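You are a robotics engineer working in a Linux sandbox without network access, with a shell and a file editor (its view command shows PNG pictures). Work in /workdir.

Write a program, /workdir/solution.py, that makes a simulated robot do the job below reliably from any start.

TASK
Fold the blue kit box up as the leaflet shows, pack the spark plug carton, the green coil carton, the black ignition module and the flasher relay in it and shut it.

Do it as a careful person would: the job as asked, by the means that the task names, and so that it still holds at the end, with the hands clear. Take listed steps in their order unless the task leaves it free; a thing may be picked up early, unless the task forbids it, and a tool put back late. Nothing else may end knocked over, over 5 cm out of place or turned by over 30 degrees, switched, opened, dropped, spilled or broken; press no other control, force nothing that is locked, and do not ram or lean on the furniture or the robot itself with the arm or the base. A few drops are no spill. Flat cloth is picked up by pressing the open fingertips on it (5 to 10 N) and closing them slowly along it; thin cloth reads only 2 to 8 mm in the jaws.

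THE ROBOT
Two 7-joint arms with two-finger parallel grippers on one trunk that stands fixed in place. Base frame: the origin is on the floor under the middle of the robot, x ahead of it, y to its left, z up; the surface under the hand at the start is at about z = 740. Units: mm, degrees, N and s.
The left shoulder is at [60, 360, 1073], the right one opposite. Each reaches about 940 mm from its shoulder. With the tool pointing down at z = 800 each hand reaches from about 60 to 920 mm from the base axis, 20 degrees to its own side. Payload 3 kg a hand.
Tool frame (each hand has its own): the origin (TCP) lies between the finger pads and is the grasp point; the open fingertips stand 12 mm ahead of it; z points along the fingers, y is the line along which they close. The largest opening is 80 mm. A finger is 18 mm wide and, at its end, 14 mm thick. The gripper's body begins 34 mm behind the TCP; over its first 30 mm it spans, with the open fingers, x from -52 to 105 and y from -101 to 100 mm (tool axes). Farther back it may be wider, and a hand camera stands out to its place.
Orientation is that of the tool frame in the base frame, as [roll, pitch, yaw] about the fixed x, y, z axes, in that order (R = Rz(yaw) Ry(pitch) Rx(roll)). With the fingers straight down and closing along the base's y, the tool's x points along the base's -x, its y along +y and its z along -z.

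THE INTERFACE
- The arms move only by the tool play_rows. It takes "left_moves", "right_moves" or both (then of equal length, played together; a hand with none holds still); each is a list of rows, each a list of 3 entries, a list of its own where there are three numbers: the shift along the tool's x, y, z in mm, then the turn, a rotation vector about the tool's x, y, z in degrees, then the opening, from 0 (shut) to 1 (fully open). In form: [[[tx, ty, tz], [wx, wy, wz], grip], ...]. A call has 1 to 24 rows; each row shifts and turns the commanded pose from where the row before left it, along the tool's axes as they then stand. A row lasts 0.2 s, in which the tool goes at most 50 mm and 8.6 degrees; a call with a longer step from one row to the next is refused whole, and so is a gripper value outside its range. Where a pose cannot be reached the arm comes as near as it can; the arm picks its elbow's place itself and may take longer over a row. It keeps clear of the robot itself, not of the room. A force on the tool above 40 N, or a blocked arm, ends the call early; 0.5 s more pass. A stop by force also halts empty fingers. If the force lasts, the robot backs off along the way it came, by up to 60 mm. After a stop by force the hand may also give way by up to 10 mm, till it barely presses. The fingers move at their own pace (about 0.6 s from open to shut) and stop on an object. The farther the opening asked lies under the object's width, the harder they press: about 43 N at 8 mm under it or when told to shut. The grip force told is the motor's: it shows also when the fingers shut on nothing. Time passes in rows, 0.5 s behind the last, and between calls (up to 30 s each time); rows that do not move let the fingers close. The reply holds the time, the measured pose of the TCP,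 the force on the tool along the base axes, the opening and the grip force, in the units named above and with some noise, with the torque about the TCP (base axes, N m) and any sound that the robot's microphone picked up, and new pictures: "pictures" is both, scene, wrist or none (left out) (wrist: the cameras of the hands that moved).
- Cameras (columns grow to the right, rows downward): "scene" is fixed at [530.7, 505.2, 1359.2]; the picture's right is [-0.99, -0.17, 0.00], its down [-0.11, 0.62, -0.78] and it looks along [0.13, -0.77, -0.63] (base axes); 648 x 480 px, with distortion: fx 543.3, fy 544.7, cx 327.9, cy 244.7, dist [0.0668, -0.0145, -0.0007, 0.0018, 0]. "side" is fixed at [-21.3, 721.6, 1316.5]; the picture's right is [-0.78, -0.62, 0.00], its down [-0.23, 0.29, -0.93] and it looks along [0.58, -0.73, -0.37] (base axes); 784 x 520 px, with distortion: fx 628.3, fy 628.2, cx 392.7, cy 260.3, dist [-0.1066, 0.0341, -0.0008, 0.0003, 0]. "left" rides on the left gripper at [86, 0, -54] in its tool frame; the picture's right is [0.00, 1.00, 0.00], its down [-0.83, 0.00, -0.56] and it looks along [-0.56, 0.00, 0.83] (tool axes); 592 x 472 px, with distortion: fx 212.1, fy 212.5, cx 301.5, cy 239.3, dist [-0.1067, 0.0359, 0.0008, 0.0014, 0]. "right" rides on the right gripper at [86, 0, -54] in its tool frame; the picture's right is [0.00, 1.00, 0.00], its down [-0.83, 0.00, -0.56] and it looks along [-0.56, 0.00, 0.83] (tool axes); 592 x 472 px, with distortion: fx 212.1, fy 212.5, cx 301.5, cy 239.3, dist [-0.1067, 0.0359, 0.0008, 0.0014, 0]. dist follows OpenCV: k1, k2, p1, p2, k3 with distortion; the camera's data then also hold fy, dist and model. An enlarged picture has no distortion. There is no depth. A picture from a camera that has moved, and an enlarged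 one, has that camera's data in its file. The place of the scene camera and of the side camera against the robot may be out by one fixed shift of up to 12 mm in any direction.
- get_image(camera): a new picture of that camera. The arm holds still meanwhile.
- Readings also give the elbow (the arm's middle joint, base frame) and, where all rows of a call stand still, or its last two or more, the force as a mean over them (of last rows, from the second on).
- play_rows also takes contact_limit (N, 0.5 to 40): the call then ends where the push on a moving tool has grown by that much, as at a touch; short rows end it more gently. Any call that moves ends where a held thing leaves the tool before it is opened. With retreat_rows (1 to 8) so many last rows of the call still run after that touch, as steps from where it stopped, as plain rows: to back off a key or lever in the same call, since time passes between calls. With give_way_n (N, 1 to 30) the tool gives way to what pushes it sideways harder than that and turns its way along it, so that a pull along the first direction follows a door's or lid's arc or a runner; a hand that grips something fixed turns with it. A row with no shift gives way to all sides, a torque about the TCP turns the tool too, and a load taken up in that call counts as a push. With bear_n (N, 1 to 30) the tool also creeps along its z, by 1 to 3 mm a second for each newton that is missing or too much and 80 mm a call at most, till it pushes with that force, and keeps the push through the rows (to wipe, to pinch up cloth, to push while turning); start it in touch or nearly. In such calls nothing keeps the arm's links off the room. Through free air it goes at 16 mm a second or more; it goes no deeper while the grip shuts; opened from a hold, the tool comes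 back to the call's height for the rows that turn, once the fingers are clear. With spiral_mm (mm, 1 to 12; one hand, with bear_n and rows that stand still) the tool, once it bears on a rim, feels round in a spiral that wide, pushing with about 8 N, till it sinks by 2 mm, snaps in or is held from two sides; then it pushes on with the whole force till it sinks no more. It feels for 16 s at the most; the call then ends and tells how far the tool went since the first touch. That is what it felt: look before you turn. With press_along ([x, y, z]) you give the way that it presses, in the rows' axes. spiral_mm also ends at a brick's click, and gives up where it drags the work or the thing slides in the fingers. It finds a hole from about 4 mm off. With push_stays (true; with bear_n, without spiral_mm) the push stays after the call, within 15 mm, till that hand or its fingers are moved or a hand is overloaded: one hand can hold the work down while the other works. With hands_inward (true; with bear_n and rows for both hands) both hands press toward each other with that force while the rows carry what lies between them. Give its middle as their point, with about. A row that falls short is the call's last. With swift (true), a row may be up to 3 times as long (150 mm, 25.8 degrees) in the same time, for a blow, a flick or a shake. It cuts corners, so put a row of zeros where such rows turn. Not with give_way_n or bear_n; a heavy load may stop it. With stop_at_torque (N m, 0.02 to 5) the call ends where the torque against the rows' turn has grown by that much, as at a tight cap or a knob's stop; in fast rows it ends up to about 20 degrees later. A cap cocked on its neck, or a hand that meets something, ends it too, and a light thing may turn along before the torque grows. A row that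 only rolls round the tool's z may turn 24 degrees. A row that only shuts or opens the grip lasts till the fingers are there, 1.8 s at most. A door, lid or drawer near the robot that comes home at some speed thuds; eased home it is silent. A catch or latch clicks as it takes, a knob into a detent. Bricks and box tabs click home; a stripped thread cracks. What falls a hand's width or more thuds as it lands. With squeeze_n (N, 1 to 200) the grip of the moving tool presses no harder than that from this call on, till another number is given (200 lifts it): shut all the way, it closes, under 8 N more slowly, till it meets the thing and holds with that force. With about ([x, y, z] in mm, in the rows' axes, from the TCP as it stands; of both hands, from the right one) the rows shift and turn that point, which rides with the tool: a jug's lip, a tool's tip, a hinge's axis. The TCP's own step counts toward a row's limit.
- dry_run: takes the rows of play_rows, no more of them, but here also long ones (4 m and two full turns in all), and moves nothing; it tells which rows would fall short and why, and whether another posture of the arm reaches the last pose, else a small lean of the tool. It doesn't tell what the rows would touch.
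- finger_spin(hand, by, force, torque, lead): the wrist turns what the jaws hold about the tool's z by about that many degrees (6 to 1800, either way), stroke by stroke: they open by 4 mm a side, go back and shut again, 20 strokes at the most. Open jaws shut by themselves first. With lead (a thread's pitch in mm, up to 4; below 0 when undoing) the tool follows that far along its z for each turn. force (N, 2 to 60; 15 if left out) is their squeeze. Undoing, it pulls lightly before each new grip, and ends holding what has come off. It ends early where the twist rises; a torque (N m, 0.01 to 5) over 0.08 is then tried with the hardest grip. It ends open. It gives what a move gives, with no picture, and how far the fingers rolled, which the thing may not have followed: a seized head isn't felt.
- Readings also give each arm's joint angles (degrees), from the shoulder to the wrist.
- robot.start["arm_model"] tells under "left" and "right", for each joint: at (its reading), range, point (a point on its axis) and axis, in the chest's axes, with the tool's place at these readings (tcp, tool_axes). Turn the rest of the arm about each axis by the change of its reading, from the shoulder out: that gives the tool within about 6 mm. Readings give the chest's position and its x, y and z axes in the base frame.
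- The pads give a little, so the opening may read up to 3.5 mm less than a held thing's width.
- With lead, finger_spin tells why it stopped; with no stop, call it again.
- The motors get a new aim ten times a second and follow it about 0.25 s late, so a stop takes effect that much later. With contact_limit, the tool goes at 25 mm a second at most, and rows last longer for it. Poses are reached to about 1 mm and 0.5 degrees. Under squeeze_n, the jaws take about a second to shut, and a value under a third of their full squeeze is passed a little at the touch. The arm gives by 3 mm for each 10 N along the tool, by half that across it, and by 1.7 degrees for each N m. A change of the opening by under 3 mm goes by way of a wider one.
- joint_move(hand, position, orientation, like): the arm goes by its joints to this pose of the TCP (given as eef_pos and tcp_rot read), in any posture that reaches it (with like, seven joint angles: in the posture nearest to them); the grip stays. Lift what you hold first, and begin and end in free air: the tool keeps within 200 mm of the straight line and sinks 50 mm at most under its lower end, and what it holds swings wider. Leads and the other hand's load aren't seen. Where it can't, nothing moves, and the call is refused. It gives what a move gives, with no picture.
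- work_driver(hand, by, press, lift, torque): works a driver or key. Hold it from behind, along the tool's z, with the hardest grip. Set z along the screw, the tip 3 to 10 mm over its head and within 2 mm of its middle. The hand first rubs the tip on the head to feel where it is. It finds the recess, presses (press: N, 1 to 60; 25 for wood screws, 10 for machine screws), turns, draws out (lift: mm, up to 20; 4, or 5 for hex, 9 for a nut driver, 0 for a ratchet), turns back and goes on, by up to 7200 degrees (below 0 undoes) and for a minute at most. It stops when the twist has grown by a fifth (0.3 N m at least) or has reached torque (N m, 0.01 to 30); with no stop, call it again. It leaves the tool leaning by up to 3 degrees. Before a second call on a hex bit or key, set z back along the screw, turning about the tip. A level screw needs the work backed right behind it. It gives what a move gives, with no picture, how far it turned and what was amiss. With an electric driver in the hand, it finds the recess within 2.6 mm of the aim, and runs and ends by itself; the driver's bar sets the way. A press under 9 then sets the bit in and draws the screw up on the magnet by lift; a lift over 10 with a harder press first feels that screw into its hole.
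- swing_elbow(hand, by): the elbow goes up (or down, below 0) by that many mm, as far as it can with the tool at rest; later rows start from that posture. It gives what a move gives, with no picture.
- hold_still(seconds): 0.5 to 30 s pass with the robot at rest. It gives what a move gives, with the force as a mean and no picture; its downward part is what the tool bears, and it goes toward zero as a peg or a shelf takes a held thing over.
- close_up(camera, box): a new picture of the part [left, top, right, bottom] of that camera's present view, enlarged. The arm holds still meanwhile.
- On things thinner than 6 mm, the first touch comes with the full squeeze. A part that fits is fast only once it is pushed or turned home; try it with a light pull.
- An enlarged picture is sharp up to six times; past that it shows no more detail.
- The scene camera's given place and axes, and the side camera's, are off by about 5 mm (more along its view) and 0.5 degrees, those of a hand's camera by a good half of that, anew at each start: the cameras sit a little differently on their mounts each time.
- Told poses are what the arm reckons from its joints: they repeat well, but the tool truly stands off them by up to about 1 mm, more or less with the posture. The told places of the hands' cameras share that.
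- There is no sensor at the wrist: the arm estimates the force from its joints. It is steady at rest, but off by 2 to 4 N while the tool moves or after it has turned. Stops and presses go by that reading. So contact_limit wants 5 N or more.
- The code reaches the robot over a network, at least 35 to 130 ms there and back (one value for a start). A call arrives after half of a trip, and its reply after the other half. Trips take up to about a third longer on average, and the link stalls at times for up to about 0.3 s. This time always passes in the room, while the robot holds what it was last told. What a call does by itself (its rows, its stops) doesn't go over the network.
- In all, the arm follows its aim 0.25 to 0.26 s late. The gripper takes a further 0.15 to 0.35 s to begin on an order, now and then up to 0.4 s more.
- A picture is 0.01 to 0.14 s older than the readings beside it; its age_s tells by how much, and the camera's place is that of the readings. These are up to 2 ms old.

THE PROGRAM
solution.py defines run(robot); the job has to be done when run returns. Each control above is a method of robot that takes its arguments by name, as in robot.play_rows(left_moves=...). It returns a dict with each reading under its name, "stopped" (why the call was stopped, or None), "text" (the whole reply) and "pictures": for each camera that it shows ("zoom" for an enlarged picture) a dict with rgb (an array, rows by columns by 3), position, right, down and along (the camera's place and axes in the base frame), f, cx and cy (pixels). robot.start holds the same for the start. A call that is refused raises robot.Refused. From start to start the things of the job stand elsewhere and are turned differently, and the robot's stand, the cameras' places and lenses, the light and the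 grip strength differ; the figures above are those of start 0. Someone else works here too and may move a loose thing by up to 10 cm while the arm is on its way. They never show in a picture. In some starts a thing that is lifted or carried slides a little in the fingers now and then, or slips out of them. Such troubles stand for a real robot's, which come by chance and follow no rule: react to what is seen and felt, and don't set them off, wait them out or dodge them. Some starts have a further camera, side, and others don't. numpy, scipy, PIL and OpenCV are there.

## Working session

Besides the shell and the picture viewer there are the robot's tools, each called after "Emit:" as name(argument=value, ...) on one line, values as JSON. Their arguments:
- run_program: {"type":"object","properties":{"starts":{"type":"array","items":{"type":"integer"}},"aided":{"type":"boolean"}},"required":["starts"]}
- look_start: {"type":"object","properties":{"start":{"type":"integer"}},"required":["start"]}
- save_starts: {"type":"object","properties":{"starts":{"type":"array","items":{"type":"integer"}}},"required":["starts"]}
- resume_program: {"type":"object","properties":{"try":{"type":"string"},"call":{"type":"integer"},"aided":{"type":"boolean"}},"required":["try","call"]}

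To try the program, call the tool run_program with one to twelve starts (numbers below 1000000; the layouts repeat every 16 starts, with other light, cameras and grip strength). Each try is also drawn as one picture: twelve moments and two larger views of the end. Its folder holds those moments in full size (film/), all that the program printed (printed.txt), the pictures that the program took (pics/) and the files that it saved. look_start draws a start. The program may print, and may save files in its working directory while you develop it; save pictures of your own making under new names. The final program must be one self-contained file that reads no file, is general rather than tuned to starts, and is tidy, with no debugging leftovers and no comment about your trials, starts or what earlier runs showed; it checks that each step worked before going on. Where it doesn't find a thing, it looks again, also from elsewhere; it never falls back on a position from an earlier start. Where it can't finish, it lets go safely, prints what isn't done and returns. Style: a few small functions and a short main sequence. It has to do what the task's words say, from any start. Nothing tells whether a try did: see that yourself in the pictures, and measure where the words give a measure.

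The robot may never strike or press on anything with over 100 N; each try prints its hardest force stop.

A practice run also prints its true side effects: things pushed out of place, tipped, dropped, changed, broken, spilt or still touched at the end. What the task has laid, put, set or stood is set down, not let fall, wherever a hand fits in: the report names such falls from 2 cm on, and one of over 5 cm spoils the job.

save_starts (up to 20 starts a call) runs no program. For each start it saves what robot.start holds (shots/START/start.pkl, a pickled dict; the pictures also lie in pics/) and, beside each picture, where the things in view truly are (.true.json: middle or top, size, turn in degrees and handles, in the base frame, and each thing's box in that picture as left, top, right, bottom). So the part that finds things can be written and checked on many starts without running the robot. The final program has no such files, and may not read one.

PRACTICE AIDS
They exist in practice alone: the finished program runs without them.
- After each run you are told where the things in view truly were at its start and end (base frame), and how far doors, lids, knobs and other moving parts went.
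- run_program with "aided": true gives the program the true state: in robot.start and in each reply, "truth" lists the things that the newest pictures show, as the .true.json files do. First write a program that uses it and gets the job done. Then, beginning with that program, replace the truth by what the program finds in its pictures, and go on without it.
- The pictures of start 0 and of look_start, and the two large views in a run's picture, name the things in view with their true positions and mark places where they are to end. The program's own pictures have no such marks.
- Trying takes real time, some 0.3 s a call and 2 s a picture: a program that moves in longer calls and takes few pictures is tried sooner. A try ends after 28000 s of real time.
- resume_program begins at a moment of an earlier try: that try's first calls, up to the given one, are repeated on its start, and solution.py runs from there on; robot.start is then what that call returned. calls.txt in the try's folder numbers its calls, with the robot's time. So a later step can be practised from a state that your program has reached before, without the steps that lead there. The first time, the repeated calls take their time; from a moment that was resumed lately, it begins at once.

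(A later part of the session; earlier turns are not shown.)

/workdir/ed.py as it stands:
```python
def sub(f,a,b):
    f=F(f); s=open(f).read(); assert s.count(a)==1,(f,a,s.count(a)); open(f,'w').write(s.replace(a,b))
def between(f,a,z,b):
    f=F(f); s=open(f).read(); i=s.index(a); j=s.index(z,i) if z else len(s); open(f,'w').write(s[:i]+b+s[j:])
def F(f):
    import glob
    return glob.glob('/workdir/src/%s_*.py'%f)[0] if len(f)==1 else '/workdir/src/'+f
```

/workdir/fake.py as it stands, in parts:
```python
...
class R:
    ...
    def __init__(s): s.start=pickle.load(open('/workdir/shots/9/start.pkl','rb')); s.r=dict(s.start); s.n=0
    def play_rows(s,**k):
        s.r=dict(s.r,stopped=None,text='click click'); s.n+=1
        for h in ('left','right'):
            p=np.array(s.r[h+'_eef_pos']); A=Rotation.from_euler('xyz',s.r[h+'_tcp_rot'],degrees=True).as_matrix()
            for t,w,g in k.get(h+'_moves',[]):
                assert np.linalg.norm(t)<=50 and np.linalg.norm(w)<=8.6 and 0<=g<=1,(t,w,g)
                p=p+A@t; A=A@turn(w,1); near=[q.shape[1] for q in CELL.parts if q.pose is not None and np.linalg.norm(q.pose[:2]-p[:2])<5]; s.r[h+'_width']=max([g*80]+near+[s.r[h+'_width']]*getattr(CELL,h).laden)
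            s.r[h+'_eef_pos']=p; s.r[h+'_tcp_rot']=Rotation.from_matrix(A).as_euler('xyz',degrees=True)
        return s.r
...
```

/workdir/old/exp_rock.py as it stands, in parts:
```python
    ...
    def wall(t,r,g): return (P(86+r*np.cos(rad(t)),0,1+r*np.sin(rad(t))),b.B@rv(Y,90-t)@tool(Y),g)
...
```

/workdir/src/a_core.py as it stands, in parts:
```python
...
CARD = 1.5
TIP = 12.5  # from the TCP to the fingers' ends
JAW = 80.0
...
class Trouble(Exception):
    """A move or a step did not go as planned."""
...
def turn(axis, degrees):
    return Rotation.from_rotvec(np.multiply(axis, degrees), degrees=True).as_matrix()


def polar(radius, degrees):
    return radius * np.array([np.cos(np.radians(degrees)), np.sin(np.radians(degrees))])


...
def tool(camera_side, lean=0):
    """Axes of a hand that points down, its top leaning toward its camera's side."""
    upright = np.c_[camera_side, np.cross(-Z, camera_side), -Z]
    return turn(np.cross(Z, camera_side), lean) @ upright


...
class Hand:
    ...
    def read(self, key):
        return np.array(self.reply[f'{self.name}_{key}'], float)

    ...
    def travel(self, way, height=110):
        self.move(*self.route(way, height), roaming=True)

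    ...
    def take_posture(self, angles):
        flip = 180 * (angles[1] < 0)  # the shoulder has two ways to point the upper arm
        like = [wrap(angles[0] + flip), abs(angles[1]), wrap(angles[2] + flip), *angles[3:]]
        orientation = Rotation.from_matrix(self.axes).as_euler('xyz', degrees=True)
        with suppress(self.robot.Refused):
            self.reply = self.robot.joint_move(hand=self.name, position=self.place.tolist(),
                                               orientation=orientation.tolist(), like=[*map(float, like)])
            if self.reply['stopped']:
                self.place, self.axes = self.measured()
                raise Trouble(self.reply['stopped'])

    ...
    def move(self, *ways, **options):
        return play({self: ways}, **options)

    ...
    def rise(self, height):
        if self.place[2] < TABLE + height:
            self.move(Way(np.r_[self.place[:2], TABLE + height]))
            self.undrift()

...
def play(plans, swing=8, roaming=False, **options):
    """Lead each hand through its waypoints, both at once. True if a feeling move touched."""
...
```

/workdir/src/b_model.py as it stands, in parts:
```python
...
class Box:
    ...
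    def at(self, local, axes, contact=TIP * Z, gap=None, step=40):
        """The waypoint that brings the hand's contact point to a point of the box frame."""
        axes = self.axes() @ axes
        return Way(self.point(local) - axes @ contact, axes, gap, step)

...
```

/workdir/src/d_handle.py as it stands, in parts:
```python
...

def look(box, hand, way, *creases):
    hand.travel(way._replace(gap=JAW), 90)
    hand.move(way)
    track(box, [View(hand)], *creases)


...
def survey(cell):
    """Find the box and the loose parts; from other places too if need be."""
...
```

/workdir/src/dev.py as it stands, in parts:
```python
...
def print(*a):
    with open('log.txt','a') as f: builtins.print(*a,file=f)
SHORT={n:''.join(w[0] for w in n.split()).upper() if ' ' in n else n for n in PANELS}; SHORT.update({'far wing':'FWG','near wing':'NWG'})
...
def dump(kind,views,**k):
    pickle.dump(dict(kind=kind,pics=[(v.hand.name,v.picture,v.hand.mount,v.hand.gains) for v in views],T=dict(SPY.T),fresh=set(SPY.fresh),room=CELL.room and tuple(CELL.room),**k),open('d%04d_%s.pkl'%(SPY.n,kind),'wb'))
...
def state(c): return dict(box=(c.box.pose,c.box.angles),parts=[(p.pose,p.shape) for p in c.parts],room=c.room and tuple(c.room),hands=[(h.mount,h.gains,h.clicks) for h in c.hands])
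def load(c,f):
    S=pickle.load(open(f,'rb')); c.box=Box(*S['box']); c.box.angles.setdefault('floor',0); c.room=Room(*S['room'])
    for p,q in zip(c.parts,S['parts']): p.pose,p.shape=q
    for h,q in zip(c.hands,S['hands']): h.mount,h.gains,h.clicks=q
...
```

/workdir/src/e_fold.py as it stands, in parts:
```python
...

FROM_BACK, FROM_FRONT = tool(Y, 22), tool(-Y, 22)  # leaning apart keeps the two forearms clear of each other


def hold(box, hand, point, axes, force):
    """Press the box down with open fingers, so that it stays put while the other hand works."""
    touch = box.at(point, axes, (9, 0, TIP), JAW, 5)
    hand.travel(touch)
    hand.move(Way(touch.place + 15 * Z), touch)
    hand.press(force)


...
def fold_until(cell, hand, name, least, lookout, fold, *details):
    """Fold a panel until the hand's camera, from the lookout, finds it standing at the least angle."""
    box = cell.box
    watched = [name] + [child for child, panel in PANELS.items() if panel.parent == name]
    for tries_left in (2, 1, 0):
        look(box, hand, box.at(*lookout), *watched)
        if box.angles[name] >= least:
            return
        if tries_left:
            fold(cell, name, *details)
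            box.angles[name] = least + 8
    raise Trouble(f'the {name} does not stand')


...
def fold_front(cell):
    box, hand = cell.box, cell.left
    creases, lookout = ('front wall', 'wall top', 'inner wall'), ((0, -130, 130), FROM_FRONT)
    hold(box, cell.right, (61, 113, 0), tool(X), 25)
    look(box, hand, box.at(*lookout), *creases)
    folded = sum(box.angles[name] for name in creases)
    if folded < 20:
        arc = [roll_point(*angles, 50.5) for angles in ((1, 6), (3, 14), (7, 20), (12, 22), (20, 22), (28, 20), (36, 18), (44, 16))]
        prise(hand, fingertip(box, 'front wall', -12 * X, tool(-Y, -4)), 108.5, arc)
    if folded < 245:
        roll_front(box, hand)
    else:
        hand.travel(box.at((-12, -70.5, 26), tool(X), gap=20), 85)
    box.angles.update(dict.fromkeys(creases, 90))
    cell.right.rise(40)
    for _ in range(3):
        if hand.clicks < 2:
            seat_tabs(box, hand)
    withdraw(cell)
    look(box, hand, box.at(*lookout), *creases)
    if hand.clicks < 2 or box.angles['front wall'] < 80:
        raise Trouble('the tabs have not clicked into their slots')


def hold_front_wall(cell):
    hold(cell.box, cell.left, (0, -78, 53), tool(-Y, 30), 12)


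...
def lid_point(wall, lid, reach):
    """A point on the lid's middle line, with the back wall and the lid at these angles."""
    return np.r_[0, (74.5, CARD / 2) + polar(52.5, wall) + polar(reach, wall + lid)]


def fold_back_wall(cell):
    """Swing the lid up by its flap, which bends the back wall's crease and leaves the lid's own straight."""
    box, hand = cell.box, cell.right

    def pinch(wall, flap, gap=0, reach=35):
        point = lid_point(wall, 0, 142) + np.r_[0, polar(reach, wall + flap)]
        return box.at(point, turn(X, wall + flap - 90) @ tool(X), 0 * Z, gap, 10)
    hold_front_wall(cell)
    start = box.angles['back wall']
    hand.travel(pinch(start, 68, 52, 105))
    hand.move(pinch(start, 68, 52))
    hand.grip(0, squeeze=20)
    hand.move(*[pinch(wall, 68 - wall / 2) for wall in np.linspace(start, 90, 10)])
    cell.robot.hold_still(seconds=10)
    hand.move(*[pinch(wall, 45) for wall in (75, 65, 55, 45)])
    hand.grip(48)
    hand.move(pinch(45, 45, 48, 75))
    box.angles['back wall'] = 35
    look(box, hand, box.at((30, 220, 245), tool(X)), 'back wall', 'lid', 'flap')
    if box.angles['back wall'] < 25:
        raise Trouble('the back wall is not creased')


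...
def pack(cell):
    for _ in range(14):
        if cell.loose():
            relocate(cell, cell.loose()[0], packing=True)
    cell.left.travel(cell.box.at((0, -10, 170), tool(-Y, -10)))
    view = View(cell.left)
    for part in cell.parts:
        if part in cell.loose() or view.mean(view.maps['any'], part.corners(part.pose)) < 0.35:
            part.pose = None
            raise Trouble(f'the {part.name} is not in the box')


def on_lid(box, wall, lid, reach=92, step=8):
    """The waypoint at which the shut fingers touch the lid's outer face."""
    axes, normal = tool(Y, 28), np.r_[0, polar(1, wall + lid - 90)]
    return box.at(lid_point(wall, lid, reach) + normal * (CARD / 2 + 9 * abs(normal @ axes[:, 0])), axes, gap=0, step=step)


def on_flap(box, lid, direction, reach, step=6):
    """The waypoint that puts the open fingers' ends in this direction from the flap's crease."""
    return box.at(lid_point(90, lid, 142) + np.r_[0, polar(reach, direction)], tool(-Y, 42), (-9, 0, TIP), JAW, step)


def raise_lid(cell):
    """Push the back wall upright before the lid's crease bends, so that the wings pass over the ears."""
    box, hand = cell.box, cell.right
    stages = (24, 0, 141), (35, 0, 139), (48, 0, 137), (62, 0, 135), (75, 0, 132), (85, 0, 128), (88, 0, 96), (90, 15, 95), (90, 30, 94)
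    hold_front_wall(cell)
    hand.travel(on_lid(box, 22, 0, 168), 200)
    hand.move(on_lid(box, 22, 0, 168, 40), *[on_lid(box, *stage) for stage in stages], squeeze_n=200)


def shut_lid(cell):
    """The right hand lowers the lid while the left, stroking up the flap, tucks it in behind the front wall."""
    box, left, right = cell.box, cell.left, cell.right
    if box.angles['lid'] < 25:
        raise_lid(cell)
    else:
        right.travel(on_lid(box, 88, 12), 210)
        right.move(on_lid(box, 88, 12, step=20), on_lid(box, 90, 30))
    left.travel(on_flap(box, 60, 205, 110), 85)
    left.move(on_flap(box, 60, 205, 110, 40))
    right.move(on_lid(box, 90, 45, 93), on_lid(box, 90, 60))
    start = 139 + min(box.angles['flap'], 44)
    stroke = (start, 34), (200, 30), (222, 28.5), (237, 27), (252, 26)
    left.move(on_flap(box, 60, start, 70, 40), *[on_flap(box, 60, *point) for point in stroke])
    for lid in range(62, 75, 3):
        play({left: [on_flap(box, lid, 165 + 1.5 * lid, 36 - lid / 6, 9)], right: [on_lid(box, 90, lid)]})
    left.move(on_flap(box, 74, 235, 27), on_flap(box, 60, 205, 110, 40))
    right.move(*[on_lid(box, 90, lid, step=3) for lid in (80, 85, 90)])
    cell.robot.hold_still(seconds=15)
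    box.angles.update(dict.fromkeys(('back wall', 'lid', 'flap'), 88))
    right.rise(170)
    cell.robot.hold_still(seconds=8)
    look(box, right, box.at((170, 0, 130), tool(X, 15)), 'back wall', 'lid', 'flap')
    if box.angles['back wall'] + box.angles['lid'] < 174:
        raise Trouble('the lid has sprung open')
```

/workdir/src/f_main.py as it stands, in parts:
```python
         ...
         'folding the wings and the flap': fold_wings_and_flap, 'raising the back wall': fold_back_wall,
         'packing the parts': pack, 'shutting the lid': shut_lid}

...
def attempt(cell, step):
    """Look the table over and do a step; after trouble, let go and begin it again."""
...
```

```bash
cd /workdir && python3 - <<'E'
from ed import *
sub('e',"""FROM_BACK, FROM_FRONT = tool(Y, 22), tool(-Y, 22)  # leaning apart keeps the two forearms clear of each other
""","""FROM_BACK, FROM_FRONT = tool(Y, 22), tool(-Y, 22)  # leaning apart keeps the two forearms clear of each other
FRONT_LOOKOUT = (0, -130, 130), FROM_FRONT
""")
sub('e',"""    creases, lookout = ('front wall', 'wall top', 'inner wall'), ((0, -130, 130), FROM_FRONT)
    hold(box, cell.right, (61, 113, 0), tool(X), 25)
    look(box, hand, box.at(*lookout), *creases)
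""","""    creases = 'front wall', 'wall top', 'inner wall'
    hold(box, cell.right, (61, 113, 0), tool(X), 25)
    look(box, hand, FRONT_LOOKOUT, *creases)
""")
sub('e',"""    look(box, hand, box.at(*lookout), *creases)
    if hand.clicks""","""    look(box, hand, FRONT_LOOKOUT, *creases)
    if hand.clicks""")
sub('e',"look(box, hand, box.at(*lookout), *watched)","look(box, hand, lookout, *watched)")
sub('e',"look(box, hand, box.at((30, 220, 245), tool(X)), ","look(box, hand, ((30, 220, 245), tool(X)), ")
sub('e',"look(box, right, box.at((170, 0, 130), tool(X, 15)), ","look(box, right, ((170, 0, 130), tool(X, 15)), ")
sub('d',"""def look(box, hand, way, *creases):
    hand.travel(way._replace(gap=JAW), 90)
""","""def look(box, hand, lookout, *creases):
    way = box.at(*lookout, gap=JAW)
    hand.travel(way, 90)
""")
sub('e',"""def hold_front_wall(cell):
""","""def hold_front_wall(cell):
    look(cell.box, cell.left, FRONT_LOOKOUT)
""")
between('e','def raise_lid(cell):','    start = 139','''def raise_lid(cell):
    """Push the back wall upright ahead of the lid's own crease, so that the wings pass over the ears."""
    box, hand = cell.box, cell.right
    if box.angles['lid'] < 20:
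        stages = [(wall, 0, 145 - wall / 5.5) for wall in range(24, 86, 12)] + [(88, 0, 96), (90, 15, 95), (90, 30, 94)]
    else:  # shut before and sprung open
        stages = (25, 25, 95), (35, 35, 88), (45, 43, 85), (60, 47, 86), (72, 50, 88)
    hold_front_wall(cell)
    hand.travel(on_lid(box, 22, 0, 168), 200)
    hand.move(on_lid(box, 22, 0, 168, 40), *[on_lid(box, *stage) for stage in stages], squeeze_n=200)


def shut_lid(cell):
    """The right hand lowers the lid while the left, stroking up the flap, tucks it in behind the front wall."""
    box, left, right = cell.box, cell.left, cell.right
    raise_lid(cell)
    left.travel(on_flap(box, 60, 205, 110), 85)
    left.move(on_flap(box, 60, 205, 110, 40))
    right.move(on_lid(box, 90, 50, 93), on_lid(box, 90, 60))
''')
E
grep -E 'STEP' runs/084_start12/log.txt runs/084_start4/log.txt; ./mk 9 99 084_start12 1 9
```

```text
runs/084_start12/log.txt:STEP 0 slide_blank #0 t=0 real 0
runs/084_start12/log.txt:STEP 1 calibrate #77 t=90 real 83
runs/084_start12/log.txt:STEP 2 fold_sides #151 t=171 real 136
runs/084_start12/log.txt:STEP 3 fold_front_ears #229 t=317 real 275
runs/084_start12/log.txt:STEP 4 fold_front #286 t=422 real 383
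runs/084_start12/log.txt:STEP 5 fold_back_ears #437 t=636 real 583
runs/084_start12/log.txt:STEP 6 fold_wings_and_flap #479 t=718 real 657
runs/084_start12/log.txt:STEP 7 fold_back_wall #545 t=844 real 774
runs/084_start12/log.txt:STEP 8 pack #614 t=975 real 880
runs/084_start12/log.txt:STEP 9 shut_lid #789 t=1180 real 1023
runs/084_start4/log.txt:STEP 0 slide_blank #0 t=0 real 0
runs/084_start4/log.txt:STEP 1 calibrate #77 t=93 real 83
runs/084_start4/log.txt:STEP 2 fold_sides #149 t=176 real 137
runs/084_start4/log.txt:STEP 3 fold_front_ears #215 t=315 real 265
runs/084_start4/log.txt:STEP 4 fold_front #274 t=428 real 380
runs/084_start4/log.txt:STEP 5 fold_back_ears #352 t=551 real 492
runs/084_start4/log.txt:STEP 6 fold_wings_and_flap #590 t=964 real 813
runs/084_start4/log.txt:STEP 7 fold_back_wall #655 t=1094 real 931
```

Emit:
resume_program(try="084_start12", call=789, aided=true)

```text
start 12: the program ran to its end; ended at 1298 s after 68 calls; force stops 2, the hardest at 40 N; side effects: none; picture: runs/085_start12/film.png
truly, at the start (base frame, mm): blue kit box middle [693.0, -53.0, 741.0], turned -177.0 degrees; spark plug carton middle [773.0, -409.0, 752.0], turned 55.0 degrees; blue kit box inside top [693.0, -54.0, 742.0], turned -177.0 degrees; green coil carton middle [681.0, -592.0, 762.0], turned -145.0 degrees; black ignition module middle [713.0, 221.0, 751.0], turned -13.0 degrees; flasher relay middle [553.0, 165.0, 760.0], turned 101.0 degrees; blue kit box inner wall middle [685.0, 104.0, 741.0], turned to -0.0 degrees (shut 90.0, open 0.0); blue kit box wall top middle [686.0, 76.0, 741.0], turned to -0.0 degrees (shut 90.0, open 0.0); blue kit box front wall middle [688.0, 48.0, 741.0], turned to -0.0 degrees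 (shut 90.0, open 0.0); blue kit box right front ear middle [576.0, 43.0, 741.0], turned to -0.0 degrees (shut 90.0, open 0.0); blue kit box left front ear middle [799.0, 54.0, 741.0], turned to -0.0 degrees (shut 90.0, open 0.0); blue kit box right lid wing middle [600.0, -259.0, 741.0], turned to 0.0 degrees (shut 90.0, open 0.0); blue kit box right side middle [581.0, -58.0, 741.0], turned to -0.0 degrees (shut 90.0, open 0.0); blue kit box right back ear middle [586.0, -158.0, 741.0], turned to 0.0 degrees (shut 90.0, open 0.0); blue kit box left side middle [805.0, -47.0, 741.0], turned to -0.0 degrees (shut 90.0, open 0.0); blue kit box lid middle [702.0, -250.0, 741.0], turned to 0.0 degrees (shut 90.0, open 0.0)
truly, at the end (base frame, mm): blue kit box middle [603.0, -101.0, 741.0], turned 180.0 degrees; spark plug carton middle [595.0, -148.0, 754.0], turned 0.0 degrees; blue kit box inside top [603.0, -103.0, 742.0], turned 180.0 degrees; green coil carton middle [656.0, -100.0, 764.0], turned -92.0 degrees; black ignition module middle [601.0, -81.0, 753.0], turned -90.0 degrees; flasher relay middle [549.0, -85.0, 762.0], turned 165.0 degrees; blue kit box wall top middle [603.0, -29.0, 793.0], turned to 90.9 degrees (shut 90.0, open 0.0); blue kit box front wall middle [603.0, -27.0, 767.0], turned to 89.5 degrees (shut 90.0, open 0.0); blue kit box lid flap middle [603.0, -35.0, 772.0], turned to 87.8 degrees (shut 90.0, open 0.0); blue kit box right front ear middle [546.0, -29.0, 767.0], turned to 89.6 degrees (shut 90.0, open 0.0); blue kit box inner wall middle [603.0, -32.0, 767.0], turned to 88.3 degrees (shut 90.0, open 0.0); blue kit box left front ear middle [660.0, -29.0, 767.0], turned to 89.6 degrees (shut 90.0, open 0.0); blue kit box back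 wall middle [602.0, -177.0, 767.0], turned to 87.7 degrees (shut 90.0, open 0.0); blue kit box right back ear middle [544.0, -173.0, 767.0], turned to 89.5 degrees (shut 90.0, open 0.0); blue kit box left back ear middle [661.0, -174.0, 767.0], turned to 89.5 degrees (shut 90.0, open 0.0); blue kit box lid middle [603.0, -107.0, 793.0], turned to 92.0 degrees (shut 90.0, open 0.0)
truly, parts that move: blue kit box inner wall turns from 90 (shut) to 0 (open) degrees: -0 at the start, -0.3 to 107.8 on the way, 88.3 at the end; blue kit box wall top turns from 90 (shut) to 0 (open) degrees: -0 at the start, -0.4 to 102.6 on the way, 90.9 at the end; blue kit box front wall turns from 90 (shut) to 0 (open) degrees: -0 at the start, -0 to 90.5 on the way, 89.5 at the end; blue kit box right front ear turns from 90 (shut) to 0 (open) degrees: -0 at the start, -35.7 to 154.4 on the way, 89.6 at the end; blue kit box left front ear turns from 90 (shut) to 0 (open) degrees: -0 at the start, -39.9 to 153.7 on the way, 89.6 at the end; blue kit box right lid wing turns from 90 (shut) to 0 (open) degrees: 0 at the start, 0 to 153.4 on the way, 91.1 at the end; blue kit box right side turns from 90 (shut) to 0 (open) degrees: -0 at the start, -0.1 to 151.7 on the way, 89.3 at the end; blue kit box right back ear turns from 90 (shut) to 0 (open) degrees: 0 at the start, -35.6 to 153.5 on the way, 89.5 at the end
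```

```bash
cd /workdir && ./lf 085_start12 'STEP 9' 80 150 | grep -E 'box|F\[.*[0-9]{2}\.' ; cat > x1.py <<'E'
def exp(c):
    load(c,'/workdir/runs/084_start12/state9.pkl'); survey(c); box,left,right=c.box,c.left,c.right
    raise_lid(c)
    left.travel(on_flap(box, 60, 205, 110), 85)
    right.move(*[on_lid(box, 90, lid, step=3) for lid in (50,60,70,80, 85, 90)])
    c.robot.hold_still(seconds=15)
    box.angles.update(dict.fromkeys(('back wall', 'lid', 'flap'), 88))
    right.rise(170)
    c.robot.hold_still(seconds=8)
    try: look(box, right, ((170, 0, 130), tool(X, 15)), 'back wall', 'lid', 'flap')
    except Trouble as e: print('trouble',e)
    rep(c,right,'open',('scene',))
    pickle.dump(state(c),open('state9.pkl','wb'))
    attempt(c,shut_lid)
    rep(c,right,'end',('scene',))
E
./mx x1.py
```

```text
 #1 t=1183 None [] l [593.5 29.1 954.3] F[3.2 0.8 -1.7] w79.9 r [582.6 -420.4 999.8] F[2.4 0. -2.1] w79.9
 #2 t=1185 None [] l [584.1 175.7 992.6] F[0.7 -0.7 -0.6] w79.9 r [582.7 -420.1 999.8] F[0.3 1.4 1. ] w79.9
 #3 t=1186 None [] l [581.7 200.3 999.6] F[0.4 -1.4 0. ] w79.9 r [582.8 -420.4 999.7] F[2.2 -0.5 0. ] w79.9
 #5 t=1186 box lr [602.2 -100.9 178.6] err [1.2 -1.9 -0.4] BW=31/31 lid=8/-1 flap=40/45 NBE=89 NWG=93/92 FBE=91 FWG=92/91
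 #6 t=1190 None [] l [592.1 131. 949.8] F[0.7 0.6 -1.7] w79.9
 #9 t=1193 None [] l [603.2 48.5 891.8] F[1.6 1.9 -1.6] w79.9
 #13 t=1198 None [] l [605.2 34.3 881.9] F[1.9 2.2 -1.7] w79.9
 #14 t=1199 None [] l [605.6 33. 881.9] F[1.7 2.8 -1.7] w79.9
 #15 t=1199 box l [600.8 -100.1 179.6] err [-0.2 -1.1 0.6] BW=31 lid=8 flap=40/45 NBE=89 NWG=93/92 FBE=91/90 FWG=92
 #16 t=1201 None [] l [601.4 -24. 850.7] F[1. 2.1 -1.1] w79.9
 #17 t=1203 None [] l [600.9 -24.1 808.4] F[1.4 2.8 -2.4] w79.9
 #18 t=1204 None [] l [601.3 -24.1 807.8] F[-2. 3.2 11.2] w79.9
 #26 t=1223 None [] l [600.9 62.5 819.1] F[2. 1.8 -2.4] w79.9
 #32 t=1229 None [] l [602.1 62.6 820.8] F[2.1 2.9 -2.2] w79.9
 #34 t=1235 None [] l [601.5 -27.7 842.5] F[2.5 4.4 -1. ] w79.9
 #35 t=1236 None [] l [601.3 -28.9 838. ] F[0.6 4.1 -1.8] w79.9 r [601.6 -99.9 848.7] F[-3.5 -1.3 2.5] w0.0
 #36 t=1236 None [] l [601.5 -27.4 831.6] F[0.8 4.1 -1.3] w79.9 r [601.3 -97.2 844.9] F[0.3 1.4 1.5] w0.0
 #37 t=1237 None [] l [601.9 -27.2 825.2] F[0.8 4.8 -2.3] w79.9 r [601.4 -96.2 840.8] F[-1.1 -0.3 -0.3] w0.0
 #38 t=1238 None [] l [601.5 -26.2 818.7] F[1.1 4.1 -1.8] w79.9 r [601.6 -94.3 836.6] F[-3.6 -2.8 2.2] w0.0
 #39 t=1239 None [] l [601.7 -25.5 812.4] F[1.3 4.4 -1.4] w79.9 r [600.9 -93.2 832.5] F[-3.7 0.1 -0.5] w0.0
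 #40 t=1241 None [] l [601.1 63. 820.9] F[1.7 2.5 -1.1] w79.9
 #45 t=1270 None [] r [529.4 -91.9 898.5] F[-0.9 1. 0.2] w79.9
 #46 t=1272 None [] r [442.4 -98. 884.2] F[-0.5 4.2 -0.6] w79.9
 #50 t=1276 None [] r [428.4 -99.4 881.3] F[2.6 0. -0.1] w79.9
 #51 t=1277 None [] r [428.5 -99.4 881.3] F[1.3 -0.2 -0.8] w79.9
 #52 t=1277 box r [601.6 -101.2 179.7] err [-1.4 -0.2 -0.3] BW=89 lid=92/92 flap=65/88 NBE=89/90 NWG=93/91 FBE=91 FWG=92
 #53 t=1280 None [] l [594.7 120.5 912.6] F[1.5 1.5 -1.3] w79.9 r [505.3 -259.6 940.9] F[2.3 1.9 -0.9] w79.9
 #61 t=1290 None [] l [584.6 189.2 986.8] F[0.2 0.1 -0.3] w79.9 r [583.4 -420.2 1000.1] F[2.8 0.4 -1.2] w79.9
 #68 t=1298 None [] l [583.6 200. 999.7] F[0.6 -0.5 0.3] w79.9 r [583.1 -420.4 1000. ] F[2.7 -0.6 1.5] w79.9
```

Emit:
resume_program(try="084_start12", call=789, aided=true)

```text
start 12: the program ran to its end; ended at 1551 s after 217 calls; force stops 0; side effects: none; picture: runs/086_start12/film.png
truly, at the start (base frame, mm): blue kit box middle [693.0, -53.0, 741.0], turned -177.0 degrees; spark plug carton middle [773.0, -409.0, 752.0], turned 55.0 degrees; blue kit box inside top [693.0, -54.0, 742.0], turned -177.0 degrees; green coil carton middle [681.0, -592.0, 762.0], turned -145.0 degrees; black ignition module middle [713.0, 221.0, 751.0], turned -13.0 degrees; flasher relay middle [553.0, 165.0, 760.0], turned 101.0 degrees; blue kit box inner wall middle [685.0, 104.0, 741.0], turned to -0.0 degrees (shut 90.0, open 0.0); blue kit box wall top middle [686.0, 76.0, 741.0], turned to -0.0 degrees (shut 90.0, open 0.0); blue kit box front wall middle [688.0, 48.0, 741.0], turned to -0.0 degrees (shut 90.0, open 0.0); blue kit box right front ear middle [576.0, 43.0, 741.0], turned to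 -0.0 degrees (shut 90.0, open 0.0); blue kit box left front ear middle [799.0, 54.0, 741.0], turned to -0.0 degrees (shut 90.0, open 0.0); blue kit box right lid wing middle [600.0, -259.0, 741.0], turned to 0.0 degrees (shut 90.0, open 0.0); blue kit box right side middle [581.0, -58.0, 741.0], turned to -0.0 degrees (shut 90.0, open 0.0); blue kit box right back ear middle [586.0, -158.0, 741.0], turned to 0.0 degrees (shut 90.0, open 0.0); blue kit box left side middle [805.0, -47.0, 741.0], turned to -0.0 degrees (shut 90.0, open 0.0); blue kit box lid middle [702.0, -250.0, 741.0], turned to 0.0 degrees (shut 90.0, open 0.0)
truly, at the end (base frame, mm): blue kit box middle [604.0, -132.0, 741.0], turned -179.0 degrees; spark plug carton middle [597.0, -179.0, 754.0], turned 1.0 degrees; blue kit box inside top [604.0, -133.0, 742.0], turned -179.0 degrees; green coil carton middle [657.0, -128.0, 764.0], turned -90.0 degrees; black ignition module middle [602.0, -111.0, 753.0], turned -89.0 degrees; flasher relay middle [550.0, -116.0, 762.0], turned 166.0 degrees; blue kit box lid flap middle [603.0, -80.0, 886.0], turned to 26.6 degrees (shut 90.0, open 0.0); blue kit box lid middle [605.0, -157.0, 837.0], turned to 58.1 degrees (shut 90.0, open 0.0); blue kit box wall top middle [602.0, -59.0, 793.0], turned to 90.8 degrees (shut 90.0, open 0.0); blue kit box left lid wing middle [687.0, -140.0, 823.0], turned to 90.3 degrees (shut 90.0, open 0.0); blue kit box right lid wing middle [522.0, -143.0, 823.0], turned to 90.7 degrees (shut 90.0, open 0.0); blue kit box front wall middle [602.0, -57.0, 767.0], turned to 89.5 degrees (shut 90.0, open 0.0); blue kit box inner wall middle [602.0, -62.0, 767.0], turned to 88.4 degrees (shut 90.0, open 0.0); blue kit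 box left side middle [690.0, -130.0, 767.0], turned to 89.3 degrees (shut 90.0, open 0.0); blue kit box right side middle [518.0, -134.0, 767.0], turned to 89.3 degrees (shut 90.0, open 0.0); blue kit box left back ear middle [664.0, -203.0, 767.0], turned to 89.2 degrees (shut 90.0, open 0.0)
truly, parts that move: blue kit box inner wall turns from 90 (shut) to 0 (open) degrees: -0 at the start, -0 to 88.4 on the way, 88.4 at the end; blue kit box wall top turns from 90 (shut) to 0 (open) degrees: -0 at the start, -0 to 90.9 on the way, 90.8 at the end; blue kit box front wall turns from 90 (shut) to 0 (open) degrees: -0 at the start, -0 to 90 on the way, 89.5 at the end; blue kit box right front ear turns from 90 (shut) to 0 (open) degrees: -0 at the start, -0 to -0 on the way, -0 at the end; blue kit box left front ear turns from 90 (shut) to 0 (open) degrees: -0 at the start, -0 to 89.8 on the way, 89.6 at the end; blue kit box right lid wing turns from 90 (shut) to 0 (open) degrees: 0 at the start, 0 to 91.6 on the way, 90.7 at the end; blue kit box right side turns from 90 (shut) to 0 (open) degrees: -0 at the start, -0 to 89.3 on the way, 89.3 at the end; blue kit box right back ear turns from 90 (shut) to 0 (open) degrees: 0 at the start, 0 to 90.4 on the way, 89.2 at the end
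```

```bash
cd /workdir && ./lf 086_start12 '' 60 200
```

```text
 #5 t=1186 box lr [602.2 -100.8 178.8] err [1.2 -1.8 -0.2] BW=31/31 lid=8/-1 flap=40/45 NBE=89/90 NWG=93/92 FBE=91 FWG=92/91
 #15 t=1198 box l [600.7 -99.9 179.7] err [-0.3 -0.9 0.7] BW=31 lid=8 flap=40/45 NBE=89/90 NWG=93/92 FBE=91/90 FWG=92
 #44 t=1269 box r [601.3 -93.8 179.7] err [-0.7 2.2 -0.3] BW=82 lid=55/55 flap=36/35 NBE=89/89 NWG=93/92 FBE=91 FWG=92/91
open #45 d [-0.9 -0.3 -0.7] F [-2.5 -1. -1.2] w 79.9 [602. -96. 180.] lid=55 flap=35 NBE=89 NWG=92 FWG=91
 #63 t=1290 box lr [602.7 -91.2 179.8] err [0.7 4.8 -0.2] BW=82/82 lid=55/55 flap=36/35 NBE=89/89 NWG=93/92 FBE=91/89 FWG=92/91
 #71 t=1301 box l [602.2 -97.2 180.4] err [0.2 -1.2 0.4] BW=82/82 lid=55/55 flap=36/35 NBE=89 NWG=93/92 FBE=91 FWG=92/91
 #108 t=1379 box r [602.7 -110.2 180.4] err [-0.3 1.8 0.4] BW=84 lid=57/58 flap=28/27 NBE=89/89 NWG=93/91 FBE=91 FWG=92/90
 TROUBLE #108 the lid has sprung open [('shut_lid', 1184)]
 #129 t=1405 box lr [602.5 -108. 180.6] err [-0.5 4. 0.6] BW=84/83 lid=57/58 flap=28/27 NBE=89/89 NWG=93/91 FBE=91/89 FWG=92/90
 #137 t=1414 box l [602.9 -113.6 181.1] err [-0.1 -1.6 1.1] BW=84/83 lid=57/58 flap=28/27 NBE=89 NWG=93/91 FBE=91 FWG=92/90
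 #174 t=1491 box r [603.8 -130. 181.4] err [-0.2 2. 0.4] BW=84 lid=58/58 flap=27/27 NBE=89/89 NWG=93/91 FBE=91 FWG=92/90
 TROUBLE #174 the lid has sprung open [('shut_lid', 1184)]
 #194 t=1516 box lr [603.2 -128.6 181.2] err [-0.8 3.4 0.2] BW=84/83 lid=58/58 flap=27/27 NBE=89/89 NWG=93/91 FBE=91/89 FWG=92/90
 #197 t=1519 box lr [603.2 -128.4 181.7] err [-0.8 3.6 0.7] BW=84/83 lid=58/58 flap=27/27 NBE=89/89 NWG=93/91 FBE=91/89 FWG=92/90
 #202 t=1524 box lr [603.5 -134.3 181.6] err [-0.5 -2.3 0.6] BW=84/83 lid=58/58 flap=27/27 NBE=89 NWG=93/91 FBE=91/89 FWG=92/90
 TROUBLE #202 cannot make out the ignition module [('survey', 617)]
 #208 t=1533 box lr [602.9 -128.9 181. ] err [-1.1 3.1 -0. ] BW=84/83 lid=58/58 flap=27/27 NBE=89/89 NWG=93/91 FBE=91/89 FWG=92/90
 #211 t=1538 box lr [602.9 -128.5 181.5] err [-1.1 3.5 0.5] BW=84/83 lid=58/58 flap=27/27 NBE=89/89 NWG=93/91 FBE=91/89 FWG=92/90
 #215 t=1544 box lr [603.5 -133.9 181.7] err [-0.5 -1.9 0.7] BW=84/83 lid=58/58 flap=27/27 NBE=89 NWG=93/91 FBE=91/89 FWG=92/90
 TROUBLE #215 cannot make out the ignition module [('survey', 617)]
Traceback (most recent call last):
 File "solution.py", line 1361, in run
 try: exp(c)
 ~~~^^^
 File "solution.py", line 1356, in exp
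 attempt(c,shut_lid)
 ~~~~~~~^^^^^^^^^^^^
 File "solution.py", line 1211, in attempt
 survey(cell)
 ~~~~~~^^^^^^
 File "solution.py", line 617, in survey
 raise Trouble('cannot make out the ' + (' or the '.join(part.name for part in missing) or 'box'))
<run_path>.Trouble: cannot make out the ignition module
```

```bash
cd /workdir && sed -n 830,900p runs/086_start12/calls.txt | tr '\n' ';' | sed 's/play_rows/p/g; s/joint_move/j/g; s/ s / /g'; ls runs/086_start12/film
```

```text
830 1267.4 j;831 1268.1 p;832 1268.8 p;833 1268.9 get_image;834 1271.1 get_image;835 1273.0 p;836 1274.1 j;837 1275.2 j;838 1276.3 j;839 1277.3 j;840 1278.3 j;841 1279.5 j;842 1280.5 j;843 1282.4 p;844 1283.6 j;845 1284.7 j;846 1285.8 j;847 1286.8 j;848 1288.6 j;849 1289.5 j;850 1290.2 p;851 1290.3 get_image;852 1290.5 get_image;853 1294.6 p;854 1296.4 p;855 1297.5 j;856 1298.5 j;857 1299.6 j;858 1300.3 p;859 1301.1 p;860 1301.1 get_image;861 1303.2 p;862 1304.7 p;863 1306.1 p;864 1308.0 p;865 1309.0 j;866 1310.0 j;867 1311.8 p;868 1312.7 p;869 1318.0 p;870 1321.0 p;871 1323.1 p;872 1324.9 j;873 1326.0 j;874 1327.0 j;875 1328.0 j;876 1329.0 j;877 1329.8 p;878 1332.1 p;879 1336.3 p;880 1337.0 p;881 1337.8 p;882 1338.5 p;883 1339.3 p;884 1340.0 p;885 1341.8 p;886 1344.1 p;887 1359.7 hold_still;888 1361.6 p;889 1370.1 hold_still;890 1371.9 p;891 1373.7 p;892 1375.5 j;893 1376.6 j;894 1377.6 j;895 1378.4 p;896 1379.1 p;897 1379.2 get_image;898 1383.7 p;899 1385.7 p;900 1387.4 p;00_1180s.png
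01_1251s.png
02_1251s.png
03_1271s.png
04_1271s.png
05_1339s.png
06_1339s.png
07_1410s.png
08_1410s.png
09_1484s.png
10_1484s.png
11_1551s.png
```

View /workdir/runs/086_start12/film.png

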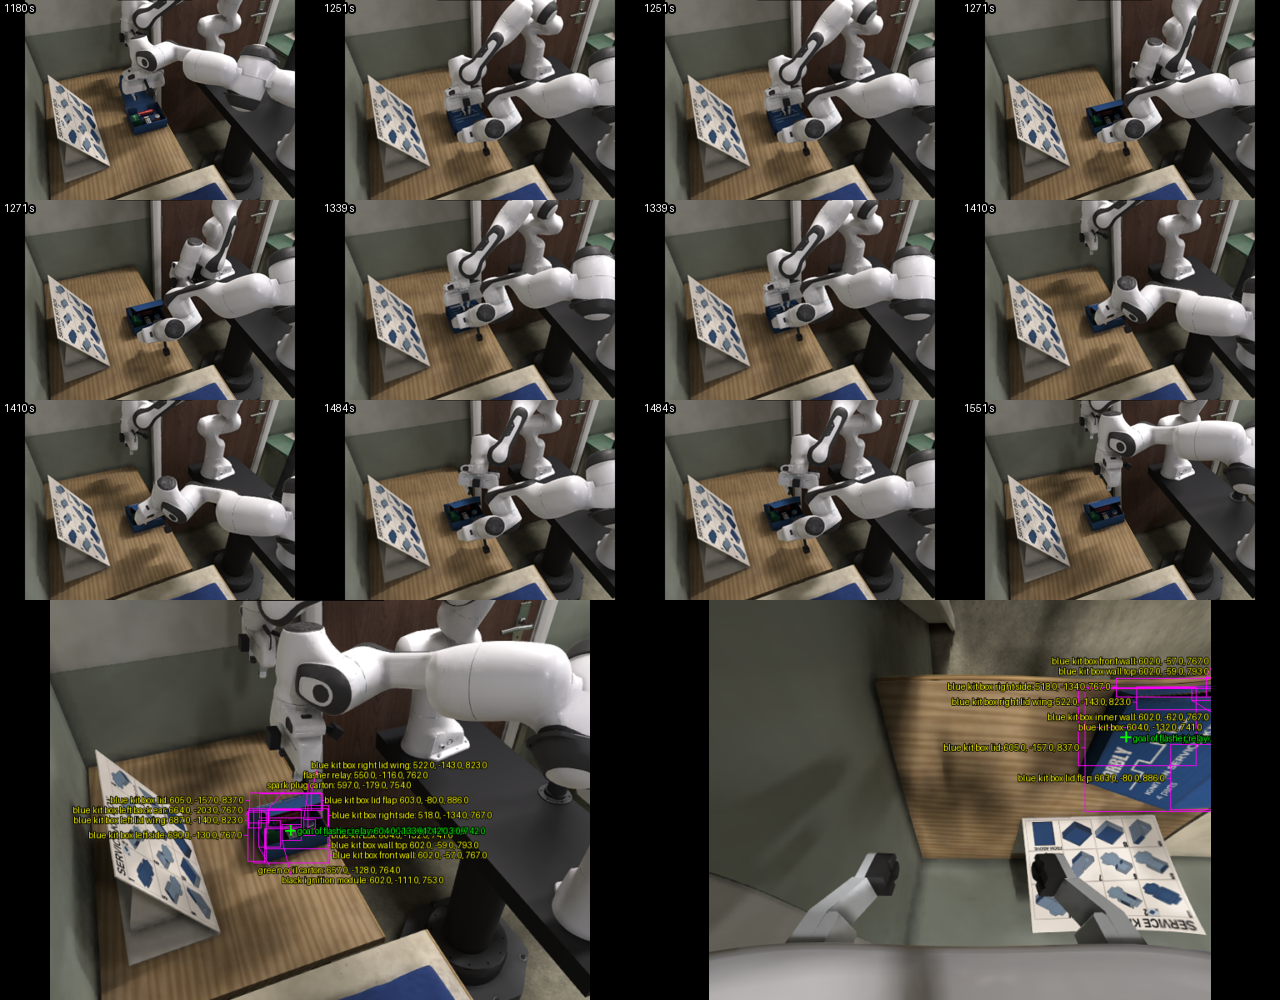

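```bash
cd /workdir && cat > x1.py <<'E'
def exp(c):
    load(c,'/workdir/runs/086_start12/state9.pkl'); box,left,right=c.box,c.left,c.right
    box.pose=np.array([602.2,-97.2,180.4])
    def R(tag):
        p=tp(c,('left','scene','right')); print(tag,p,' '.join('%s=%.0f'%(SHORT[n],SPY.fresh[n]['now']) for n in ('back wall','lid','flap') if n in SPY.fresh))
    R('0')
    left.travel(on_flap(box, 60, 205, 110), 85)
    left.move(on_flap(box, 60, 205, 110, 40)); R('left off')
    right.move(on_lid(box, 90, 50, 93), on_lid(box, 90, 60)); R('lid60')
    start = 139 + min(box.angles['flap'], 44)
    stroke = (start, 34), (200, 30), (222, 28.5), (237, 27), (252, 26)
    left.move(on_flap(box, 60, start, 70, 40)); R('70')
    for point in stroke: left.move(on_flap(box, 60, *point)); R(point)
    for lid in range(62, 75, 3):
        play({left: [on_flap(box, lid, 165 + 1.5 * lid, 36 - lid / 6, 9)], right: [on_lid(box, 90, lid)]}); R(lid)
    left.move(on_flap(box, 74, 235, 27), on_flap(box, 60, 205, 110, 40)); R('off')
    right.move(*[on_lid(box, 90, lid, step=3) for lid in (80, 85, 90)]); R('down')
E
./mx x1.py
```

```text
(no output)
```

Emit:
resume_program(try="086_start12", call=869, aided=true)

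```text
start 12: the program ran to its end; ended at 1348 s after 69 calls; force stops 0; side effects: kit box lid is still touched; picture: runs/087_start12/film.png
truly, at the start (base frame, mm): blue kit box middle [693.0, -53.0, 741.0], turned -177.0 degrees; spark plug carton middle [773.0, -409.0, 752.0], turned 55.0 degrees; blue kit box inside top [693.0, -54.0, 742.0], turned -177.0 degrees; green coil carton middle [681.0, -592.0, 762.0], turned -145.0 degrees; black ignition module middle [713.0, 221.0, 751.0], turned -13.0 degrees; flasher relay middle [553.0, 165.0, 760.0], turned 101.0 degrees; blue kit box inner wall middle [685.0, 104.0, 741.0], turned to -0.0 degrees (shut 90.0, open 0.0); blue kit box wall top middle [686.0, 76.0, 741.0], turned to -0.0 degrees (shut 90.0, open 0.0); blue kit box front wall middle [688.0, 48.0, 741.0], turned to -0.0 degrees (shut 90.0, open 0.0); blue kit box right front ear middle [576.0, 43.0, 741.0], turned to -0.0 degrees (shut 90.0, open 0.0); blue kit box left front ear middle [799.0, 54.0, 741.0], turned to -0.0 degrees (shut 90.0, open 0.0); blue kit box right lid wing middle [600.0, -259.0, 741.0], turned to 0.0 degrees (shut 90.0, open 0.0); blue kit box right side middle [581.0, -58.0, 741.0], turned to -0.0 degrees (shut 90.0, open 0.0); blue kit box right back ear middle [586.0, -158.0, 741.0], turned to 0.0 degrees (shut 90.0, open 0.0); blue kit box left side middle [805.0, -47.0, 741.0], turned to -0.0 degrees (shut 90.0, open 0.0); blue kit box lid middle [702.0, -250.0, 741.0], turned to 0.0 degrees (shut 90.0, open 0.0)
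truly, at the end (base frame, mm): blue kit box middle [603.0, -112.0, 741.0], turned -180.0 degrees; spark plug carton middle [596.0, -159.0, 754.0], turned 0.0 degrees; blue kit box inside top [603.0, -113.0, 742.0], turned -180.0 degrees; green coil carton middle [656.0, -110.0, 764.0], turned -91.0 degrees; black ignition module middle [602.0, -92.0, 753.0], turned -89.0 degrees; flasher relay middle [550.0, -96.0, 762.0], turned 166.0 degrees; blue kit box lid middle [604.0, -117.0, 795.0], turned to 90.3 degrees (shut 90.0, open 0.0); blue kit box wall top middle [603.0, -40.0, 793.0], turned to 90.8 degrees (shut 90.0, open 0.0); blue kit box lid flap middle [603.0, -25.0, 793.0], turned to 11.6 degrees (shut 90.0, open 0.0); blue kit box front wall middle [603.0, -37.0, 767.0], turned to 89.5 degrees (shut 90.0, open 0.0); blue kit box right lid wing middle [521.0, -114.0, 775.0], turned to 90.9 degrees (shut 90.0, open 0.0); blue kit box left lid wing middle [686.0, -113.0, 775.0], turned to 90.6 degrees (shut 90.0, open 0.0); blue kit box right side middle [517.0, -113.0, 767.0], turned to 89.3 degrees (shut 90.0, open 0.0); blue kit box left side middle [690.0, -112.0, 767.0], turned to 89.3 degrees (shut 90.0, open 0.0); blue kit box back wall middle [604.0, -188.0, 767.0], turned to 88.4 degrees (shut 90.0, open 0.0); blue kit box right back ear middle [545.0, -185.0, 767.0], turned to 89.5 degrees (shut 90.0, open 0.0)
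truly, parts that move: blue kit box inner wall turns from 90 (shut) to 0 (open) degrees: -0 at the start, -0 to 88.4 on the way, 88.4 at the end; blue kit box wall top turns from 90 (shut) to 0 (open) degrees: -0 at the start, -0 to 90.9 on the way, 90.8 at the end; blue kit box front wall turns from 90 (shut) to 0 (open) degrees: -0 at the start, -0 to 90 on the way, 89.5 at the end; blue kit box right front ear turns from 90 (shut) to 0 (open) degrees: -0 at the start, -0 to -0 on the way, -0 at the end; blue kit box left front ear turns from 90 (shut) to 0 (open) degrees: -0 at the start, -0 to 89.8 on the way, 89.6 at the end; blue kit box right lid wing turns from 90 (shut) to 0 (open) degrees: 0 at the start, 0 to 91.6 on the way, 90.9 at the end; blue kit box right side turns from 90 (shut) to 0 (open) degrees: -0 at the start, -0 to 89.3 on the way, 89.3 at the end; blue kit box right back ear turns from 90 (shut) to 0 (open) degrees: 0 at the start, 0 to 90.4 on the way, 89.5 at the end
```

```bash
cd /workdir && ./lf 087_start12 '' 60 200
```

```text
0 [603. -96. 180.] BW=84 lid=59 flap=63
left off [603. -96. 180.] BW=82 lid=55 flap=46
lid60 [603. -96. 180.] BW=85 lid=66 flap=46
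70 [603. -96. 180.] BW=85 lid=66 flap=46
(np.float64(174.9167553501062), 34) [603. -96. 180.] BW=85 lid=66 flap=46
(200, 30) [603. -96. 180.] BW=85 lid=66 flap=53
(222, 28.5) [603. -96. 180.] BW=85 lid=66 flap=68
(237, 27) [603. -99. 180.] BW=85 lid=67 flap=73
(252, 26) [603. -101. 180.] BW=85 lid=67 flap=85
62 [603. -101. 180.] BW=86 lid=69 flap=88
65 [603. -102. 180.] BW=86 lid=72 flap=88
68 [603. -111. 180.] BW=86 lid=76 flap=64
71 [604. -111. 180.] BW=87 lid=78 flap=64
74 [603. -112. 180.] BW=87 lid=80 flap=64
off [603. -112. 180.] BW=87 lid=80 flap=48
down [603. -112. 180.] BW=88 lid=90 flap=12
```

```bash
cd /workdir && cp -r src src_bak7 && python3 - <<'E'
from ed import *
sub('e',"FRONT_LOOKOUT = (0, -130, 130), FROM_FRONT\n","FRONT_LOOKOUT, SIDE_LOOKOUT = ((0, -130, 130), FROM_FRONT), ((170, 0, 130), tool(X, 15))\nLID_CREASES = 'back wall', 'lid', 'flap'\n")
sub('e',"tool(X)), 'back wall', 'lid', 'flap')","tool(X)), *LID_CREASES)")
sub('e',"""            raise Trouble(f'the {part.name} is not in the box')
""","""            raise Trouble(f'the {part.name} is not in the box')
    cell.parts = []
""")
between('e','def on_lid(box',None,'''def crease_lid(cell):
    """Push the back wall upright before the lid's own crease bends, so that the wings pass over the ears."""
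    box, hand, axes = cell.box, cell.right, tool(Y, 28)

    def on_lid(wall, lid, reach=92, step=8):
        normal = np.r_[0, polar(1, wall + lid - 90)]
        return box.at(lid_point(wall, lid, reach) + normal * (CARD / 2 + 9 * abs(normal @ axes[:, 0])), axes, gap=0, step=step)
    hold_front_wall(cell)
    hand.travel(on_lid(22, 0, 168), 200)
    hand.move(on_lid(22, 0, 168, 40), *[on_lid(wall, 0, 145 - wall / 5.5) for wall in range(24, 86, 12)],
              on_lid(88, 0, 96), on_lid(90, 15, 95), on_lid(90, 30, 94), squeeze_n=200)
    cell.left.travel(box.at(*FRONT_LOOKOUT), 85)
    hand.move(*[on_lid(90, lid) for lid in range(45, 86, 10)])
    cell.robot.hold_still(seconds=15)
    box.angles.update({'back wall': 82, 'lid': 52})
    hand.rise(170)
    look(box, hand, SIDE_LOOKOUT, *LID_CREASES)
    if box.angles['back wall'] < 65 or box.angles['lid'] < 35:
        raise Trouble('the lid is not creased')


def astride(box, lid, off=0, step=4):
    """The waypoint with one finger on the lid and the other behind the back wall, where it keeps the box from sliding."""
    return box.at((0, 75 + off, 45 + off), turn(X, lid - 96) @ tool(X), (0, -JAW / 2, TIP), JAW, step)


def on_flap(box, lid, flap, reach, step=6):
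    """The waypoint that puts the open fingers' ends on the flap, with the lid and the flap at these angles."""
    return box.at(lid_point(90, lid, 142) + np.r_[0, polar(reach, 90 + lid + flap)], tool(-Y, 42), (-9, 0, TIP), JAW, step)


def shut_lid(cell):
    """The right hand lowers the lid while the left, stroking up the flap, tucks it in behind the front wall."""
    box, left, right = cell.box, cell.left, cell.right
    ready, stroke = on_flap(box, 62, 53, 110, 40), ((15, 70), (15, 36), (33, 34), (50, 30), (72, 28.5), (87, 27), (100, 26))
    right.travel(astride(box, 42, 20), 190)
    right.move(astride(box, 42, 20, 30), astride(box, 42))
    left.travel(ready, 85)
    left.move(ready)
    right.move(*[astride(box, lid) for lid in (52, 62)])
    left.move(*[on_flap(box, 62, *point) for point in stroke])
    for lid in range(63, 76, 3):
        play({left: [on_flap(box, lid, 80 + lid / 3, 36 - lid / 6, 9)], right: [astride(box, lid)]})
    left.move(on_flap(box, 75, 70, 27), ready)
    right.move(*[astride(box, lid, step=2) for lid in (80, 85, 90)])
    cell.robot.hold_still(seconds=10)
    box.angles.update(dict.fromkeys(LID_CREASES, 88))
    right.move(astride(box, 90, 10))
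    right.rise(170)
    cell.robot.hold_still(seconds=8)
    look(box, right, SIDE_LOOKOUT, *LID_CREASES)
    if box.angles['back wall'] + box.angles['lid'] < 174:
        raise Trouble('the lid has sprung open')
''')
sub('f',"'packing the parts': pack, 'shutting","'packing the parts': pack, 'creasing the lid': crease_lid, 'shutting")
E
cat > x1.py <<'E'
def exp(c):
    load(c,'/workdir/runs/084_start12/state9.pkl'); c.parts=[]; survey(c); box,left,right=c.box,c.left,c.right
    def R(tag):
        p=tp(c,('left','scene','right')); print(tag,p,' '.join('%s=%.0f'%(SHORT[n],SPY.fresh[n]['now']) for n in ('back wall','lid','flap') if n in SPY.fresh),left.read('ft_force'),right.read('ft_force'))
    crease_lid(c)
    survey(c); print('MARK',SPY.n); pickle.dump(state(c),open('state10.pkl','wb'))
    ready, stroke = on_flap(box, 62, 53, 110, 40), ((15, 70), (15, 36), (33, 34), (50, 30), (72, 28.5), (87, 27), (100, 26))
    right.travel(astride(box, 42, 20), 190)
    right.move(astride(box, 42, 20, 30), astride(box, 42)); R('astride')
    left.travel(ready, 85)
    left.move(ready)
    right.move(*[astride(box, lid) for lid in (52, 62)]); R(62)
    for point in stroke: left.move(on_flap(box, 62, *point)); point[0]>30 and R(point)
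    for lid in range(63, 76, 3):
        play({left: [on_flap(box, lid, 80 + lid / 3, 36 - lid / 6, 9)], right: [astride(box, lid)]}); R(lid)
    left.move(on_flap(box, 75, 70, 27), ready); R('off')
    right.move(*[astride(box, lid, step=2) for lid in (80, 85, 90)]); R('down')
    c.robot.hold_still(seconds=10)
    box.angles.update(dict.fromkeys(LID_CREASES, 88))
    right.move(astride(box, 90, 10))
    right.rise(170); R('up')
    c.robot.hold_still(seconds=8)
    look(box, right, SIDE_LOOKOUT, *LID_CREASES); R('end')
E
./mx x1.py
```

```text
(no output)
```

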